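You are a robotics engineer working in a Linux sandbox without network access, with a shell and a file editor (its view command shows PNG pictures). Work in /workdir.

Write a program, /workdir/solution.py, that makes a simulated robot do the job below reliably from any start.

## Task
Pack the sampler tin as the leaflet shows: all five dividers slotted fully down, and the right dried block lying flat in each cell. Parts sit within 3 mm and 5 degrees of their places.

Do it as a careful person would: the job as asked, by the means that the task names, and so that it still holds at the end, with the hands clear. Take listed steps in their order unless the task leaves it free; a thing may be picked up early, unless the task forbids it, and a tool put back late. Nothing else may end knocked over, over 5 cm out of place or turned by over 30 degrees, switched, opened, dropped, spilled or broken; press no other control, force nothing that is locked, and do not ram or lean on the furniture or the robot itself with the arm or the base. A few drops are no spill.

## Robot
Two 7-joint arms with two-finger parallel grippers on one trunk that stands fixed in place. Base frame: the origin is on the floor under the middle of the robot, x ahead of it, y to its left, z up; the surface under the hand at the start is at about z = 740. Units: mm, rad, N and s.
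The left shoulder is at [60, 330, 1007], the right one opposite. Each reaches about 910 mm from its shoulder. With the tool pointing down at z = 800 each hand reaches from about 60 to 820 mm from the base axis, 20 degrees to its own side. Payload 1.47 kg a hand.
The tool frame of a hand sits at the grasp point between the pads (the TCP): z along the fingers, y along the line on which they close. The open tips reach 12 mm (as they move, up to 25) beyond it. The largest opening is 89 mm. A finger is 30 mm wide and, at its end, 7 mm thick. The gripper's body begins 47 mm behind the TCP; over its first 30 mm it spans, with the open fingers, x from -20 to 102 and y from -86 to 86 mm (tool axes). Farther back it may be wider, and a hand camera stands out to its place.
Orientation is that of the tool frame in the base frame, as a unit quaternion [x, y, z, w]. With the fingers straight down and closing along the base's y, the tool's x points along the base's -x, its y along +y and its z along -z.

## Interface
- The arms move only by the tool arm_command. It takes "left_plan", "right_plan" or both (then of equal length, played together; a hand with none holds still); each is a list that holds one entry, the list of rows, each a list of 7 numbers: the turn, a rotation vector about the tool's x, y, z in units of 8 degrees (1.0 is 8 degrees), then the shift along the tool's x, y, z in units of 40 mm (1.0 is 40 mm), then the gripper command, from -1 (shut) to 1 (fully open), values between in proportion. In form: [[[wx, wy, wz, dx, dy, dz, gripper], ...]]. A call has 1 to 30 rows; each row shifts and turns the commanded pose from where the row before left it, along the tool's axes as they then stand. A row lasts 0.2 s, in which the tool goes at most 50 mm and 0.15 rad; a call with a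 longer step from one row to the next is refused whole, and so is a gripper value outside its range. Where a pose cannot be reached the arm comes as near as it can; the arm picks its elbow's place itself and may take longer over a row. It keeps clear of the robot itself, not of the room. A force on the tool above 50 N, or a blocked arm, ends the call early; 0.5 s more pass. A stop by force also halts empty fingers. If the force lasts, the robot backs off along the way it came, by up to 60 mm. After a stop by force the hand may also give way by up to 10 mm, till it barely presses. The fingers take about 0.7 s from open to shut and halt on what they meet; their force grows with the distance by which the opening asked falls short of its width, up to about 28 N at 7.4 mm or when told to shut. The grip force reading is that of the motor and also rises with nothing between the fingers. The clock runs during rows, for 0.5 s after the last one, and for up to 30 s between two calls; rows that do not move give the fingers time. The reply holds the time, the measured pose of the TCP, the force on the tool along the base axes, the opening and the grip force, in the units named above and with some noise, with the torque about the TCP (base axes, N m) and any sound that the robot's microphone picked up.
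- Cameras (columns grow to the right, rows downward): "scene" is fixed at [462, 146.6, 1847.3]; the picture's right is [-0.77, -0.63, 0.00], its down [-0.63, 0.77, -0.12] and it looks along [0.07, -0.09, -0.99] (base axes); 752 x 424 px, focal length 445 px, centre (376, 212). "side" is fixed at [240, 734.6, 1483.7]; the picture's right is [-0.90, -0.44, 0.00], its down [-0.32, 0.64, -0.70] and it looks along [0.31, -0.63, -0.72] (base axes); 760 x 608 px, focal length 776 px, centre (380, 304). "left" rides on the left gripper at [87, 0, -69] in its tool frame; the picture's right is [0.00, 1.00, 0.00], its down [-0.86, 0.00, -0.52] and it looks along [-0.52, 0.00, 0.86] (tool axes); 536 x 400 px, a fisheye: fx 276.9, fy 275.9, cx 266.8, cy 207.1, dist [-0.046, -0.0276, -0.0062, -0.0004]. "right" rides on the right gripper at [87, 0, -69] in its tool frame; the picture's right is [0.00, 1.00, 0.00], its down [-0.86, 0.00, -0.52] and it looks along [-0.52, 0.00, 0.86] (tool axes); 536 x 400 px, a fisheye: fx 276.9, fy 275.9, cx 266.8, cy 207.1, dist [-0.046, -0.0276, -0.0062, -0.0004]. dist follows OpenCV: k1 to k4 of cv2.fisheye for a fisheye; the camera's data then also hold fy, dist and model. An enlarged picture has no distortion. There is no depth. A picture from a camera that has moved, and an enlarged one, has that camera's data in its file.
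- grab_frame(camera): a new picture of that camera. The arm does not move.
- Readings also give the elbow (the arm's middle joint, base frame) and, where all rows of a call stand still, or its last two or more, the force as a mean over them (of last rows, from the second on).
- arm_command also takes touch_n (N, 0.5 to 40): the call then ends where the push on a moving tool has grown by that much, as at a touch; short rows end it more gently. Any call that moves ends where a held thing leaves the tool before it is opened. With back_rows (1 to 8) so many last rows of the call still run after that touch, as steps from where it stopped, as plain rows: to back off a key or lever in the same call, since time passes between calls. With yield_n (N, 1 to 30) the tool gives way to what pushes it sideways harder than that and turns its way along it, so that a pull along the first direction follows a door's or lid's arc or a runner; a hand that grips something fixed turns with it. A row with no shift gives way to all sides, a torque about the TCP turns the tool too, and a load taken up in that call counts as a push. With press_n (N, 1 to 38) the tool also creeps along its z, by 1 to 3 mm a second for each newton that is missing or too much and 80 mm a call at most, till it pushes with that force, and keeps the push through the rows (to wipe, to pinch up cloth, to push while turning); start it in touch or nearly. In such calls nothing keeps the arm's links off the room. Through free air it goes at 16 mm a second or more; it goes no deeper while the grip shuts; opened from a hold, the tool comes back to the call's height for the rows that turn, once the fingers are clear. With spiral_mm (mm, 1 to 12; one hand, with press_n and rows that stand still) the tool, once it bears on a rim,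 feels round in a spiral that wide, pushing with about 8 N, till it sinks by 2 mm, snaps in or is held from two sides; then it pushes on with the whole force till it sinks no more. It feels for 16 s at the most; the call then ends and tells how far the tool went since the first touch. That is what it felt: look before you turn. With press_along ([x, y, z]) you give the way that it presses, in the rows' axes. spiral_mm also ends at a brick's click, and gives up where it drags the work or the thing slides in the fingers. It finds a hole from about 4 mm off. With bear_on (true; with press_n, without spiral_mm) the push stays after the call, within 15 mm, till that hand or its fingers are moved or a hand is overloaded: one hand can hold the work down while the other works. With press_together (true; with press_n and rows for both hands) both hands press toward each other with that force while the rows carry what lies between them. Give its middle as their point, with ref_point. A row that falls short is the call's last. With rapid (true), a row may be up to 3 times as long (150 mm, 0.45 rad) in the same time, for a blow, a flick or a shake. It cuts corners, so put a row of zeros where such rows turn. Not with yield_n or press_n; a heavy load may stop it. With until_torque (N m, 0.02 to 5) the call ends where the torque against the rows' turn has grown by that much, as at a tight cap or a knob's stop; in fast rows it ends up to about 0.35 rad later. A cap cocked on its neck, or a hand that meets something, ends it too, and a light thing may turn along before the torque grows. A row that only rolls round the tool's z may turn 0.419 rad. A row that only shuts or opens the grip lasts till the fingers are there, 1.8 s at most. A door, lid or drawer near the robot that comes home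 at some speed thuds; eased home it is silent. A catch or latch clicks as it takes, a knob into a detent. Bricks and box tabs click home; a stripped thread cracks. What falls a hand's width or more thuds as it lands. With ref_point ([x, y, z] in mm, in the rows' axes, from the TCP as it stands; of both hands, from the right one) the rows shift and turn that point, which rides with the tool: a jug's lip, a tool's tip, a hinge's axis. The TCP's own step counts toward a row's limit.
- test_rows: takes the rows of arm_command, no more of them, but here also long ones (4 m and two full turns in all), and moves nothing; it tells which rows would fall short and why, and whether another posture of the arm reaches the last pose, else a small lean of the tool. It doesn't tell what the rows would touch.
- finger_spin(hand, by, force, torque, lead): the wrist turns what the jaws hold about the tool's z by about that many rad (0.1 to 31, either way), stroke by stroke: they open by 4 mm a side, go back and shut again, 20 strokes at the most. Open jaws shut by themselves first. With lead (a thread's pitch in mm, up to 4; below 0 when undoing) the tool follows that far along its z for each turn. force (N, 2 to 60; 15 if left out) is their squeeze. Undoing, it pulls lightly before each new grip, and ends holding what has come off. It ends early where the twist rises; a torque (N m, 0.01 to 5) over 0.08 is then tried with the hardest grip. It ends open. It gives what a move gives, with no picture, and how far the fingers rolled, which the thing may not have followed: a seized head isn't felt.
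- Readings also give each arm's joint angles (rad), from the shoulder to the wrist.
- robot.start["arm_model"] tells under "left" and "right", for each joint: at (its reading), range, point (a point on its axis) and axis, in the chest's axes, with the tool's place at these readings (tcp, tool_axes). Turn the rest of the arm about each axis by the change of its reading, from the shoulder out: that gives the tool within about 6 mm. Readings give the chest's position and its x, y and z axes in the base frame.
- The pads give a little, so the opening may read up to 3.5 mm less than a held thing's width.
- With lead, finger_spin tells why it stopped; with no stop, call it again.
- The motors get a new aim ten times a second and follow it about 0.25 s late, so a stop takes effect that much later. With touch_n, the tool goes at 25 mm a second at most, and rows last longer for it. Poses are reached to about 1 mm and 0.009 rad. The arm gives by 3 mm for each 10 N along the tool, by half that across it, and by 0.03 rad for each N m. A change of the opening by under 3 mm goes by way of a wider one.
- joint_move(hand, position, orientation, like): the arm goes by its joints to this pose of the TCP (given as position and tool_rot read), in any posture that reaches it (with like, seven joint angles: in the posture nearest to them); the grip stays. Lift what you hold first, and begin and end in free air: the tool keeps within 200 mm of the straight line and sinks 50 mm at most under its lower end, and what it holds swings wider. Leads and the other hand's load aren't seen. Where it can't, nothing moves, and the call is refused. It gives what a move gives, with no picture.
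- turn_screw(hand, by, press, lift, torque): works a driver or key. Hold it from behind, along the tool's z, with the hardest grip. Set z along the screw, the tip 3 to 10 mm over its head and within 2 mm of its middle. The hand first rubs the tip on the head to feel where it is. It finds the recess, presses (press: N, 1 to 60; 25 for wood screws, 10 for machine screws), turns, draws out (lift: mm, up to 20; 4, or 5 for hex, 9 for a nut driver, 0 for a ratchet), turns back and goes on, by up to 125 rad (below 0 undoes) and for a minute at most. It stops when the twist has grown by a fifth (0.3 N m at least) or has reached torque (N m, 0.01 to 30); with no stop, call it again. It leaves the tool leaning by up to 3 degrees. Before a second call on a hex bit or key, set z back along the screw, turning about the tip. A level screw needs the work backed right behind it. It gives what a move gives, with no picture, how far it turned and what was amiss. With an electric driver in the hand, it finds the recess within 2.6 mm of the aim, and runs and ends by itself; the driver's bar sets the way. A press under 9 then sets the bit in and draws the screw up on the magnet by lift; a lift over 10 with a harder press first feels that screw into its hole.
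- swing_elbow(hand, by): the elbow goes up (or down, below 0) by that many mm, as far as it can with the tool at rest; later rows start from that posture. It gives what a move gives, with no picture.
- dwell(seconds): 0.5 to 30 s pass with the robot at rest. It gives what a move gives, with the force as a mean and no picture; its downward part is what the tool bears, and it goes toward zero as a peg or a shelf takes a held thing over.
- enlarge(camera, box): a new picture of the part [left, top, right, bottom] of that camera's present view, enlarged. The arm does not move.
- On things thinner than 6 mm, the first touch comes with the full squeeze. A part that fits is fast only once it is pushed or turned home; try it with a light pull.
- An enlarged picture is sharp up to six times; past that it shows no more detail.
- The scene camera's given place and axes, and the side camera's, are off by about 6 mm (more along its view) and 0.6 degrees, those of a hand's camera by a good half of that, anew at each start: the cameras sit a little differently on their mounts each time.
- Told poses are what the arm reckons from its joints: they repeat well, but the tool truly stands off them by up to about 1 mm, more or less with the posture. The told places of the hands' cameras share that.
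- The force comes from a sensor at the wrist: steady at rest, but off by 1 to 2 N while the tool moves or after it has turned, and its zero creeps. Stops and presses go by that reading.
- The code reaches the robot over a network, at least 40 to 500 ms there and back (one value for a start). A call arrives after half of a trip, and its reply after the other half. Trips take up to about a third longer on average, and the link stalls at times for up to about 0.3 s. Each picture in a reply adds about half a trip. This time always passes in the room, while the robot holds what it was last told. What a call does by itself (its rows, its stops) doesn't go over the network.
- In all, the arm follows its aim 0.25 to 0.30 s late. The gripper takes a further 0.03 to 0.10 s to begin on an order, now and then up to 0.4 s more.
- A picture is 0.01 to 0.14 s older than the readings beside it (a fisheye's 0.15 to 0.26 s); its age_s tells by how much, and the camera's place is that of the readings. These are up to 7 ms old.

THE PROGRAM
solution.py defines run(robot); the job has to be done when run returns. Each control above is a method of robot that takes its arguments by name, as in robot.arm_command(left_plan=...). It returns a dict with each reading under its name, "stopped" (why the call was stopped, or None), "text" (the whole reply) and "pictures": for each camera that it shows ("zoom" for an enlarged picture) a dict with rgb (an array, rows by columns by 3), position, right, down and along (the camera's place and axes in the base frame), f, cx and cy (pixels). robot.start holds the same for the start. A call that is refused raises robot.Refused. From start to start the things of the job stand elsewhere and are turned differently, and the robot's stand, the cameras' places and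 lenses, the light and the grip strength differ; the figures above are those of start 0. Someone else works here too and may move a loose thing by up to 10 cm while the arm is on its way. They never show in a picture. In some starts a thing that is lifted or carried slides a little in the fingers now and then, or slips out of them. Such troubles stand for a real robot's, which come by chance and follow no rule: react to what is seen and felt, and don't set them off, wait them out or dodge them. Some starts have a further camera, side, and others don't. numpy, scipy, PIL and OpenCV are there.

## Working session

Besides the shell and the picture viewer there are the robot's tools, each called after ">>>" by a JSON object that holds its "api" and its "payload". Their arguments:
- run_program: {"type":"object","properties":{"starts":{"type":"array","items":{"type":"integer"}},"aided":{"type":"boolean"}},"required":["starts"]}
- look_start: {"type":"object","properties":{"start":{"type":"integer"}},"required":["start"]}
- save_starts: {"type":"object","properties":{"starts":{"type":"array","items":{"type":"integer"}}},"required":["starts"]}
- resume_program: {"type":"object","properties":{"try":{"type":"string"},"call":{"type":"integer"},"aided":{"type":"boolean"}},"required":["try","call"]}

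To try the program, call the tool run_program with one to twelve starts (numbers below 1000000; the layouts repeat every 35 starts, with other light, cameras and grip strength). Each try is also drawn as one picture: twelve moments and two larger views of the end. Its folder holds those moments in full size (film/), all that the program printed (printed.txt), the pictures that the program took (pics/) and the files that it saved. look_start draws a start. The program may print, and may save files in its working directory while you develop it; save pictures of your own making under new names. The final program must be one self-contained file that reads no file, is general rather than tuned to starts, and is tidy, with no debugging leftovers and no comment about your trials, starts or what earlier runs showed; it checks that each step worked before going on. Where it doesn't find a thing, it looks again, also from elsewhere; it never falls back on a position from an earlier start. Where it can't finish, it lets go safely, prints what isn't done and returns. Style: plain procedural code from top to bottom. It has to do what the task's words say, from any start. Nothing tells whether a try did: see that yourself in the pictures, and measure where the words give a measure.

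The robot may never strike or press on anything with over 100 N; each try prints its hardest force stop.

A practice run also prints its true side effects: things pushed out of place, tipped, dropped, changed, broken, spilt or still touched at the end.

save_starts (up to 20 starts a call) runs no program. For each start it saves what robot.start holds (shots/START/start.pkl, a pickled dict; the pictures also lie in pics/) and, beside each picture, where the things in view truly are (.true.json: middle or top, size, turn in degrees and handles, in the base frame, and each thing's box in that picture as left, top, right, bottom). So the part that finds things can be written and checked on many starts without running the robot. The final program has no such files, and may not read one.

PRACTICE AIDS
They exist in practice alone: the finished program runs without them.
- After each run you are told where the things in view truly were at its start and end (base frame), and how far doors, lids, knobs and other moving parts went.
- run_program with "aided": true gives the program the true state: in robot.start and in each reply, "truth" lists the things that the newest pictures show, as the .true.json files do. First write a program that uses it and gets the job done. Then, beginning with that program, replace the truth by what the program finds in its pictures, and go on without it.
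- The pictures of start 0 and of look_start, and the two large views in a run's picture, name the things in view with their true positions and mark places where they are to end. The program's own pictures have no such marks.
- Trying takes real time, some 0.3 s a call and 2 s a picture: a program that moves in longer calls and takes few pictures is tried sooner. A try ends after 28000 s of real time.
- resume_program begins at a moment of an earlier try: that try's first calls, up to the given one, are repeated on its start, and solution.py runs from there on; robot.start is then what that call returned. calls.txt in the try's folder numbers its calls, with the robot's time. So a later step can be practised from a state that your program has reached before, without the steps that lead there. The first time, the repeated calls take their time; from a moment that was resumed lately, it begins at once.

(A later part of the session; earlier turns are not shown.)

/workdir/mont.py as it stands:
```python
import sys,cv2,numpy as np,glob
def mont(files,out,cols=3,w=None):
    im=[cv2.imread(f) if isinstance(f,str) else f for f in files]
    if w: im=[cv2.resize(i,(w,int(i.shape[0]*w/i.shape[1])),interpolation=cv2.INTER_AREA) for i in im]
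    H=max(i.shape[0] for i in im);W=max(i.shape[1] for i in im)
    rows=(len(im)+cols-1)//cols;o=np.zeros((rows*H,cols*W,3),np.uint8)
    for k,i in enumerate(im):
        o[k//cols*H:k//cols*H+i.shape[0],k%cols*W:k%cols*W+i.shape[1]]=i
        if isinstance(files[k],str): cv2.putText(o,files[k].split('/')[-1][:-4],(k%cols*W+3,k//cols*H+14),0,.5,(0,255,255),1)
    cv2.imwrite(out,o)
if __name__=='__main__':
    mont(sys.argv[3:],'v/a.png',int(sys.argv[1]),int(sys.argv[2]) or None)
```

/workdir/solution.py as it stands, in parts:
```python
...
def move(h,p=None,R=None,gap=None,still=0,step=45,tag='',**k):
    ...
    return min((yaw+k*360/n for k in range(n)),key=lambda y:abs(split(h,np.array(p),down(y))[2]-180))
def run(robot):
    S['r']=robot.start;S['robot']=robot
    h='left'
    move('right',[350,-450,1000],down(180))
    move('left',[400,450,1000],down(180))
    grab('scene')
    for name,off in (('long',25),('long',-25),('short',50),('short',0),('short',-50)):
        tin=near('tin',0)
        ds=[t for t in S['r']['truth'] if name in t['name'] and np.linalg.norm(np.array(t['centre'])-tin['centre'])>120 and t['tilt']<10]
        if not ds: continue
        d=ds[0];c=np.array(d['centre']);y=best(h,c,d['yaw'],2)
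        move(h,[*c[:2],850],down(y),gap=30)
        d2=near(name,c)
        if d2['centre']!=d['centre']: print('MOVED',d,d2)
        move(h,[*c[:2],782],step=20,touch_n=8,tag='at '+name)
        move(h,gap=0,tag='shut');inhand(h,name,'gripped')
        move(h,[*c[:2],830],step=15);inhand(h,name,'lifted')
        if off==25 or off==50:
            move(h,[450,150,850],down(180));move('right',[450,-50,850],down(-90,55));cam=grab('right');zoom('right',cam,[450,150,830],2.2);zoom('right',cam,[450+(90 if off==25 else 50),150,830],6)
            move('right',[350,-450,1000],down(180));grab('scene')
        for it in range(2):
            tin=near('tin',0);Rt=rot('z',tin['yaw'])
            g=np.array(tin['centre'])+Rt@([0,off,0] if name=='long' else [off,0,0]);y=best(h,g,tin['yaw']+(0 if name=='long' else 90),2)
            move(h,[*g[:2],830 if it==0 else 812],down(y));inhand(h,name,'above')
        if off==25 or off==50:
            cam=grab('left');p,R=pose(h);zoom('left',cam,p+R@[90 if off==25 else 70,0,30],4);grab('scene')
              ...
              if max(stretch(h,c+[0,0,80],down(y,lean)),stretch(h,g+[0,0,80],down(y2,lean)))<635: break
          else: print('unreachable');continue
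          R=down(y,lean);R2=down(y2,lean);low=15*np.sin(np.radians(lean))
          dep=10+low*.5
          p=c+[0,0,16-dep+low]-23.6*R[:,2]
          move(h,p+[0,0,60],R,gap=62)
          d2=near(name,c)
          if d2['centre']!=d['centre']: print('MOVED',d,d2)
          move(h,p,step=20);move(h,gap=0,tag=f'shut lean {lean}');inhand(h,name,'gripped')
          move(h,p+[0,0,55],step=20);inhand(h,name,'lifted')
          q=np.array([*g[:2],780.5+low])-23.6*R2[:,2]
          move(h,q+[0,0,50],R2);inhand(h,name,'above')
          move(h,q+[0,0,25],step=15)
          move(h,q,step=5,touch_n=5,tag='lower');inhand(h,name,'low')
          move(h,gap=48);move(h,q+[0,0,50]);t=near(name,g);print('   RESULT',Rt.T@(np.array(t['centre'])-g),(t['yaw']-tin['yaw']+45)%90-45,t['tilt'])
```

```bash
cd /workdir; for s in 2 11; do echo == $s; head -48 runs/006_start$s/printed.txt | grep -v "^.* at \|RESULT" | cut -c1-260; done; grep -h "insert\|spiral" runs/006_start7/printed.txt | cut -c1-300; grep MOVED runs/006*/printed.txt; python3 mont.py 3 0 $(ls runs/006_start2/pics/*zoom.png)
```

```text
== 2
6 shut left [550. 232. 782.] err [-0.6  0.1  0.2] [0.1 0.1 0.1] F [-0.3, -0.1, 0.4] [0.01, -0.01, 0.02] gap 3.2 20.8 None t 20.2 []
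     gripped long [ 0.1 -0.6 24.2] [550.0, 232.0, 758.0] -89.0 0
     lifted long [-0.1 -0.3 23.9] [550.0, 232.0, 807.0] -89.0 0
     above long [-0.1  0.2 23.9] [630.0, -21.0, 807.0] -88.0 0
     above long [ 0.1 -0.4 23.7] [630.0, -21.0, 789.0] -88.0 0
20 insert left [630.  -21.1 779. ] err [ 0.5 -0.7  4.9] [ 0.1 -0.1 -0.1] F [-1.3, 0.1, 5.2] [0.16, 0.06, -0.05] gap 3.2 20.6 None t 42.4 []
     in long [ 0.3 -0.5 23.9] [631.0, -22.0, 760.0] -88.0 0
25 shut left [595. 233. 782.] err [ 0.  -0.4  0.6] [-0.2  0.1  0.3] F [0.2, 0.0, 0.4] [0.0, 0.05, 0.02] gap 2.7 19.9 None t 52.2 []
     gripped long [-0.5 -0.  24.6] [595.0, 233.0, 758.0] -89.0 0
     lifted long [-0.2 -0.2 24.3] [595.0, 233.0, 806.0] -89.0 0
     above long [-0.4  0.3 25. ] [581.0, -23.0, 806.0] -88.0 1
     above long [-1.1 -0.6 24.3] [580.0, -22.0, 788.0] -88.0 0
29 insert left [580.  -22.9 779. ] err [ 0.6 -1.   5.4] [-0.2 -0.2  0.1] F [-1.3, 0.6, 5.8] [0.02, 0.08, -0.04] gap 3.2 20.2 None t 59.6 []
     in long [-1.  -0.3 24.4] [581.0, -23.0, 760.0] -88.0 0
34 shut left [640. 235. 782.] err [ 0.4 -1.7  0.6] [ 0.2  0.  -0.1] F [-1.1, -0.1, 0.1] [-0.02, 0.02, 0.06] gap 3.2 20.3 None t 70.4 []
     gripped short [-0.6 -0.6 24.6] [641.0, 234.0, 758.0] -89.0 1
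     lifted short [-0.7  0.3 24.8] [641.0, 235.0, 806.0] -89.0 0
     above short [-0.5  0.2 24.8] [608.0, -73.0, 805.0] 2.0 0
     above short [-0.8 -0.6 24.3] [607.0, -72.0, 787.0] 2.0 0
48 insert left [607.7 -72.  779. ] err [ 1.2 -1.2  5.5] [-0.2 -0.  -0.1] F [-1.9, 0.8, 6.7] [0.04, 0.07, 0.03] gap 2.7 19.7 None t 91.8 []
     in short [-0.9 -0.3 24.5] [608.0, -73.0, 760.0] 2.0 0
53 shut left [685. 235. 782.] err [0.4 0.5 0.1] [ 0.2 -0.1  0.1] F [0.0, 0.0, 0.0] [0.0, 0.0, 0.0] gap 2.7 20.3 None t 102.5 []
     gripped short [ 0.6 -0.6 24.1] [686.0, 235.0, 758.0] -89.0 1
     lifted short [ 0.2 -0.7 23.6] [686.0, 235.0, 806.0] -89.0 0
     above short [ 1.4 -0.4 23.9] [607.0, -21.0, 805.0] 2.0 0
     above short [ 1.3 -0.6 24. ] [607.0, -21.0, 788.0] 2.0 0
57 insert left [606. -22. 779.] err [ 0.1 -0.4 23.9] [ 0.  -0.1  0.1] F [0.2, -0.2, -0.1] [0.01, 0.0, 0.0] gap 2.7 19.8 stopped in row 6 (left hand): the force on the tool changed by as much as was asked; the commanded pose now lies on the row's line, as far a
     in short [ 0.9 -0.4 23.9] [607.0, -22.0, 779.0] 2.0 2
58 spiral left [606.1 -22.4 802.9] err [ -0.5  -0.1 -19.6] [-0.1  1.  -0.3] F [-4.0, -1.9, 9.0] [-0.01, 0.08, -0.1] gap 3.2 19.8 None t 128.4 [('the left tool went since the first touch', [-0.3, -0.4, -1.9])]
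63 shut left [730. 236. 782.] err [ 0.6 -0.8 -0.4] [-0.   0.2  0.1] F [0.1, 0.0, 0.3] [0.0, 0.02, 0.0] gap 2.7 20.0 None t 139.0 []
     gripped short [-0.8 -0.5 23.6] [731.0, 236.0, 758.0] -89.0 1
     lifted short [-0.8  0.  23.8] [731.0, 237.0, 806.0] -89.0 0
     above short [-0.8 -0.4 24.1] [605.0, 28.0, 806.0] 0.0 0
     above short [-0.5 -0.4 23.2] [606.0, 28.0, 789.0] 0.0 0
67 insert left [605.  28. 779.] err [ 1.9 -0.8  4.6] [-0.3  0.   0.1] F [-2.3, 1.3, 6.1] [0.02, 0.06, -0.02] gap 2.7 20.0 None t 147.7 []
     in short [-0.9  0.1 23.6] [606.0, 27.0, 760.0] 0.0 0
73 shut lean 0 right [ 559.  -296.   800.6] err [ 0.1 -1.2  0.1] [-0.3 -0.1 -0.2] F [0.9, -0.3, 2.1] [0.04, 0.16, 0.0] gap 39.7 22.2 None t 159.6 []
     gripped beef [ 0.9 -0.2 29.7] [560.0, -297.0, 771.0] -81.0 0
== 11
6 shut left [550. 294. 782.] err [-1.  -0.4 -0.3] [ 0.2 -0.1  0.1] F [0.2, -0.1, 0.0] [0.03, 0.02, 0.01] gap 2.9 18.3 None t 18.6 []
     gripped long [ 0.7  0.  23.7] [549.0, 293.0, 758.0] -93.0 1
     lifted long [-0.  -0.1 23.7] [550.0, 294.0, 806.0] -93.0 0
     above long [ 0.6  0.4 23.6] [611.0, 21.0, 807.0] -100.0 0
     above long [ 0.1 -0.2 23.4] [611.0, 21.0, 789.0] -100.0 0
20 insert left [611.6  21.7 779. ] err [-0.3 -0.6  4.5] [ 0.5 -0.2  0.1] F [-0.2, 0.4, 0.8] [-0.08, -0.02, -0.02] gap 2.9 18.5 stopped in row 11 (left hand): the force on the tool changed by as much as was asked; the commanded pose now lies on the row's line, 
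     in long [ 0.4  0.3 23.5] [611.0, 21.0, 760.0] -100.0 0
25 shut left [595. 291. 782.] err [ 0.2  0.3 -2.1] [-0.3  0.3  0. ] F [-0.7, 0.2, 0.7] [-0.06, -0.02, 0.06] gap 3.2 18.2 None t 52.2 []
     gripped long [ 0.2  0.1 21.9] [595.0, 291.0, 758.0] -93.0 0
     lifted long [-0.1  0.3 21.8] [595.0, 292.0, 806.0] -93.0 0
     above long [ 0.1  0.7 21.6] [561.0, 31.0, 808.0] -100.0 0
     above long [ 0.2  0.6 22. ] [561.0, 31.0, 790.0] -100.0 0
29 insert left [561.4  30.3 779. ] err [0.8 0.5 2.8] [-0.3  0.  -0.1] F [0.0, 0.9, 5.0] [0.0, 0.04, 0.01] gap 2.9 18.3 None t 59.6 []
     in long [-0.3  0.2 21.8] [562.0, 31.0, 760.0] -100.0 0
34 shut left [640. 289. 782.] err [ 0.4  0.2 -2. ] [-0.5  0.2 -0.1] F [-0.3, -0.1, 0.7] [0.02, 0.0, 0.02] gap 2.9 17.9 None t 69.0 []
     gripped short [ 0.   0.3 22. ] [640.0, 289.0, 758.0] -93.0 0
     lifted short [-0.6 -0.6 22.3] [641.0, 290.0, 805.0] -93.0 0
     above short [-1.7  1.1 22.3] [575.0, -23.0, 808.0] -10.0 1
     above short [-1.   1.  22.3] [577.0, -24.0, 792.0] -10.0 1
48 insert left [577.3 -23.2 779. ] err [0.2 0.5 2.8] [-0.7 -0.4  0. ] F [-0.5, 0.1, 3.1] [-0.02, -0.16, 0.0] gap 2.9 18.0 None t 90.1 []
     in short [-1.4  1.3 21.8] [576.0, -24.0, 760.0] -10.0 1
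53 shut left [685. 287. 782.] err [ 0.4 -0.1 -2.1] [-0.4  0.3 -0.2] F [-0.9, -0.6, 0.0] [0.04, 0.04, 0.07] gap 3.2 18.6 None t 101.5 []
     gripped short [-1.2  0.4 21.9] [685.0, 288.0, 758.0] -93.0 1
     lifted short [-2.  -9.6 71.5] [695.0, 288.0, 756.0] -93.0 90
55  left [585.  26. 830.] err [100.5 260.7  -2.7] [ -0.6  -0.1 -82.3] F [-1.6, -0.6, -0.3] [0.06, -0.24, 0.0] gap 0.0 16.7 stopped in row 1 (left hand): the held thing left the tool; the commanded pose is now the measured one t 103.9 [('stopped in row 1 (left 
     above short [-2.5 -9.8 71.2] [695.0, 288.0, 756.0] -93.0 90
     above short [ 1.2 51.5 51.6] [576.0, -24.0, 760.0] -10.0 0
57 insert left [585.  26. 779.] err [ 0.6  0.7 -0.5] [ 0.1 -0.   0.1] F [-0.2, -0.5, 0.4] [0.07, -0.03, 0.0] gap 0.0 17.2 None t 109.8 []
     in short [ 0.2 51.6 18.4] [576.0, -24.0, 760.0] -10.0 0
62 shut left [730. 285. 782.] err [0.  0.6 0.5] [ 0.2 -0.   0.1] F [-0.2, 0.0, 0.1] [0.01, -0.04, 0.0] gap 2.9 18.5 None t 119.9 []
     gripped short [ 0.7 -0.  24.5] [730.0, 285.0, 758.0] -93.0 1
     lifted short [ 0.5  0.1 24.8] [730.0, 285.0, 805.0] -93.0 0
     above short [-0.3  0.8 24.8] [595.0, 75.0, 805.0] -11.0 0
     above short [-0.1  0.5 24.7] [595.0, 75.0, 788.0] -11.0 0
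66 insert left [594.5  75.1 779. ] err [0.9 0.5 5.3] [ 0.   0.2 -0.3] F [-0.6, 0.3, 0.7] [0.0, 0.03, 0.0] gap 2.9 17.7 stopped in row 11 (left hand): the force on the tool changed by as much as was asked; the commanded pose now lies on the row's line, as far a
     in short [-0.2  0.7 24.3] [595.0, 75.0, 760.0] -11.0 0
72 shut lean 0 right [ 544.  -171.   800.6] err [-0.6  1.7  1.9] [ 0.1 -0.3  0.2] F [-0.7, -0.2, 0.5] [0.05, -0.11, 0.04] gap 39.5 20.3 None t 139.6 []
     gripped beef [ 0.4 -0.2 31.5] [544.0, -169.0, 771.0] -88.0 0
20 insert left [563.4  97.4 779. ] err [ 0.4 -0.5  5.4] [-0.2  0.   0.2] F [0.1, 0.4, 1.0] [-0.12, 0.02, 0.04] gap 2.8 24.8 stopped in row 11 (left hand): the force on the tool changed by as much as was asked; the commanded pose now lies on the row's line, as far along as the tool got t 39.5 [('stop
29 insert left [514.6 108.6 779. ] err [0.4 0.6 6. ] [-0.2  0.3 -0.1] F [0.0, 0.2, 0.8] [-0.14, 0.06, 0.06] gap 3.2 25.6 stopped in row 11 (left hand): the force on the tool changed by as much as was asked; the commanded pose now lies on the row's line, as far along as the tool got t 62.3 [('stopped
48 insert left [526.8  55.3 779. ] err [-0.4 -0.6  7.4] [ 0.4 -0.5 -0.1] F [0.2, -0.1, 0.3] [-0.01, -0.05, -0.01] gap 2.8 24.9 stopped in row 11 (left hand): the force on the tool changed by as much as was asked; the commanded pose now lies on the row's line, as far along as the tool got t 93.6 [('s
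49 spiral left [526.4  54.7 786.4] err [ 2.2  1.  -0.3] [ 0.1 -0.1 -0.7] F [-4.5, 0.2, 10.2] [-0.02, 0.03, 0.08] gap 3.2 25.3 None t 110.9 [('the left tool went since the first touch', [2.4, 0.8, -0.2])]
58 insert left [540. 104. 779.] err [ 1.8 -0.3  4.7] [ 0.1 -0.2 -0.2] F [0.0, 0.2, 0.4] [-0.01, -0.02, 0.01] gap 2.8 25.1 stopped in row 11 (left hand): the force on the tool changed by as much as was asked; the commanded pose now lies on the row's line, as far along as the tool got t 130.4 [('stopp
67 insert left [552.9 152.3 779. ] err [-0.4  0.4  4.4] [-0.1 -0.1  0.2] F [-0.4, 0.0, 0.3] [0.01, -0.02, 0.0] gap 2.8 24.9 stopped in row 11 (left hand): the force on the tool changed by as much as was asked; the commanded pose now lies on the row's line, as far along as the tool got t 149.1 [('sto
```

View /workdir/v/a.png

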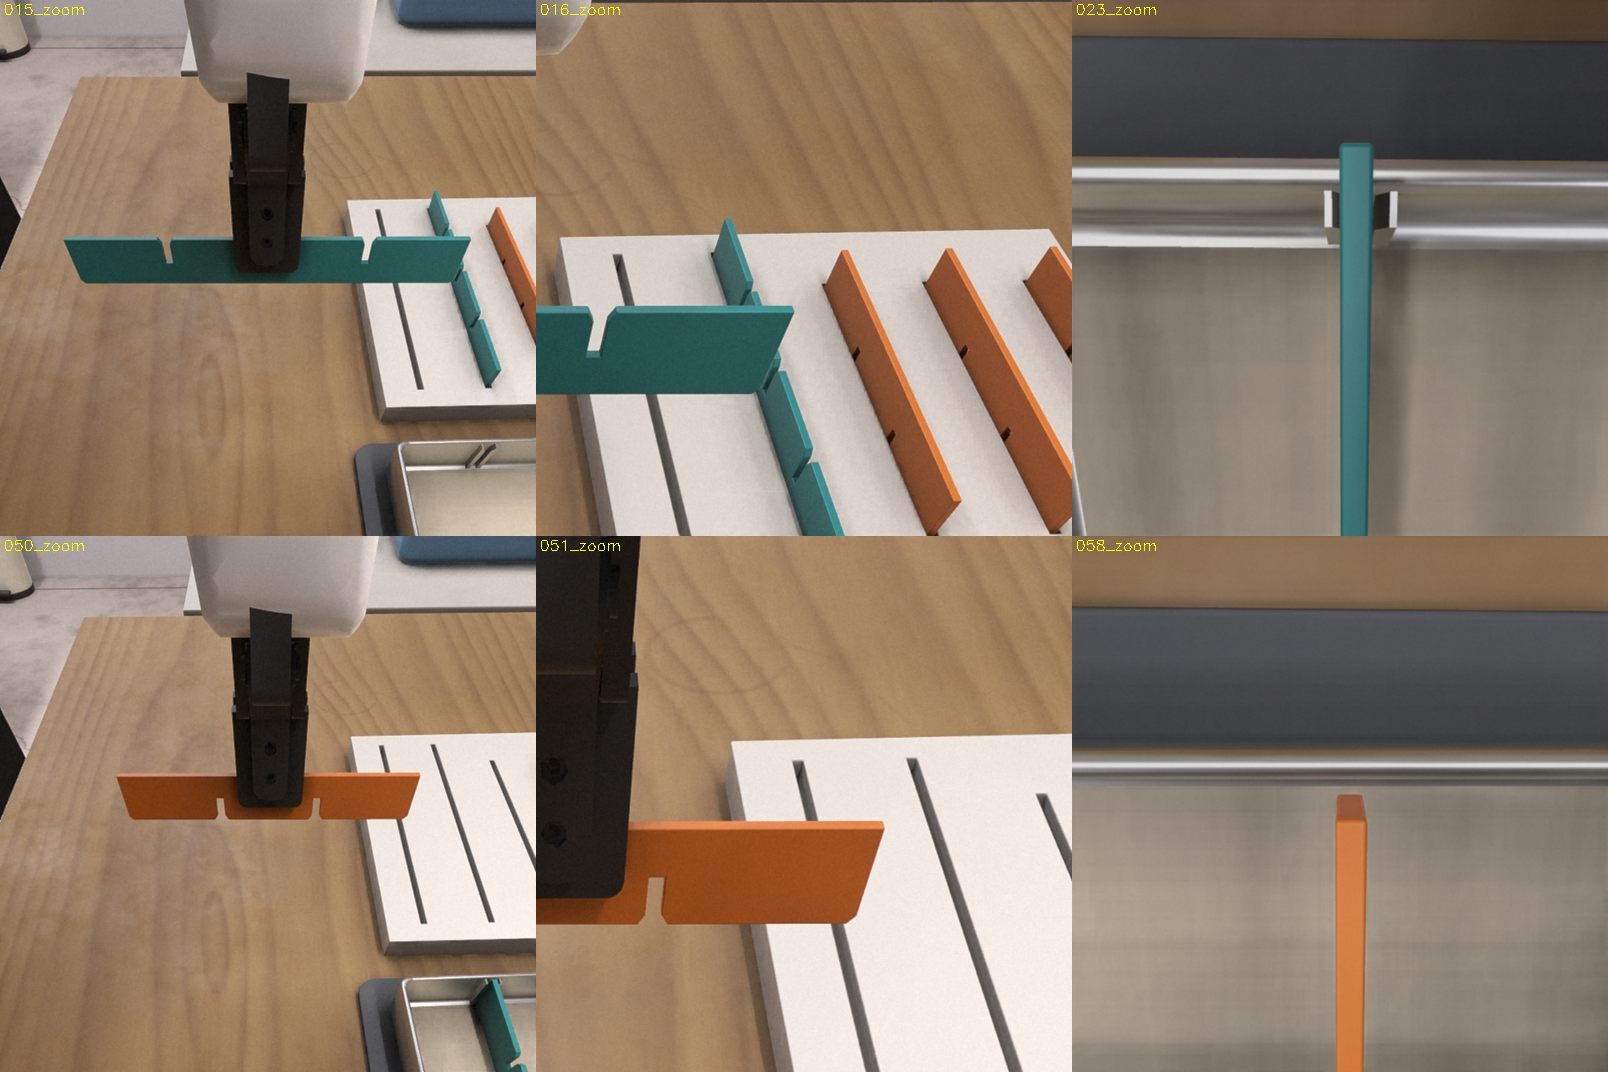

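```bash
cd /workdir; grep " at " runs/006_start11/printed.txt | cut -c1-200; grep "^55" runs/006_start11/printed.txt | cut -c200-900; python3 - <<'E'
s=open('solution.py').read()
s=s.replace("def run(robot):","""class Rec:
    def __init__(s,robot): s.robot=robot;s.start=robot.start;s.Refused=robot.Refused;s.log=[]
    def __getattr__(s,n):
        def f(**k):
            r=getattr(s.robot,n)(**k);s.log.append((n,k,{a:b for a,b in r.items() if a!='pictures'}));return r
        return f
def run(robot):
    import contextlib
    robot=Rec(robot)
    with open('log.txt','w') as f, contextlib.redirect_stdout(f):
        try: run2(robot)
        finally: pickle.dump(robot.log,open('log.pkl','wb'))
def run2(robot):""")
s=s.replace("if off==25 or off==50:","if 0:").replace("move(h,gap=0,tag=f'shut lean","move(h,gap=48);move(h,gap=39.5,tag=f'shut lean").replace("780.5","782.5").replace("779]","781]")
open('solution.py','w').write(s)
E
```

```text
5 at long left [550. 294. 782.] err [-0.9 -0.3 -0.2] [-0.2  0.1  0.1] F [-0.3, -0.2, 0.1] [0.04, -0.04, 0.01] gap 29.6 0.0 None t 17.3 []
24 at long left [595. 291. 782.] err [ 0.3  0.4 -2.3] [-0.3  0.3  0. ] F [-0.2, -0.1, 0.0] [0.01, -0.03, 0.0] gap 30.0 0.1 None t 50.9 []
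33 at short left [640. 289. 782.] err [ 0.4  0.2 -2.2] [-0.6  0.3 -0.2] F [-0.3, 0.1, 1.6] [-0.02, 0.03, 0.02] gap 30.0 0.1 None t 67.7 []
52 at short left [685. 287. 782.] err [ 0.3 -1.  -2.4] [-0.4  0.3 -0.3] F [-0.5, -0.2, 0.5] [0.05, -0.07, 0.01] gap 30.0 0.1 None t 99.5 []
61 at short left [730. 285. 782.] err [-0.1  0.7  0.3] [ 0.2 -0.   0.1] F [-0.5, -0.1, -0.2] [0.03, -0.08, 0.0] gap 30.0 0.0 None t 118.6 []
se is now the measured one t 103.9 [('stopped in row 1 (left hand)', 'the held thing left the tool; the commanded pose is now the measured one')]
```

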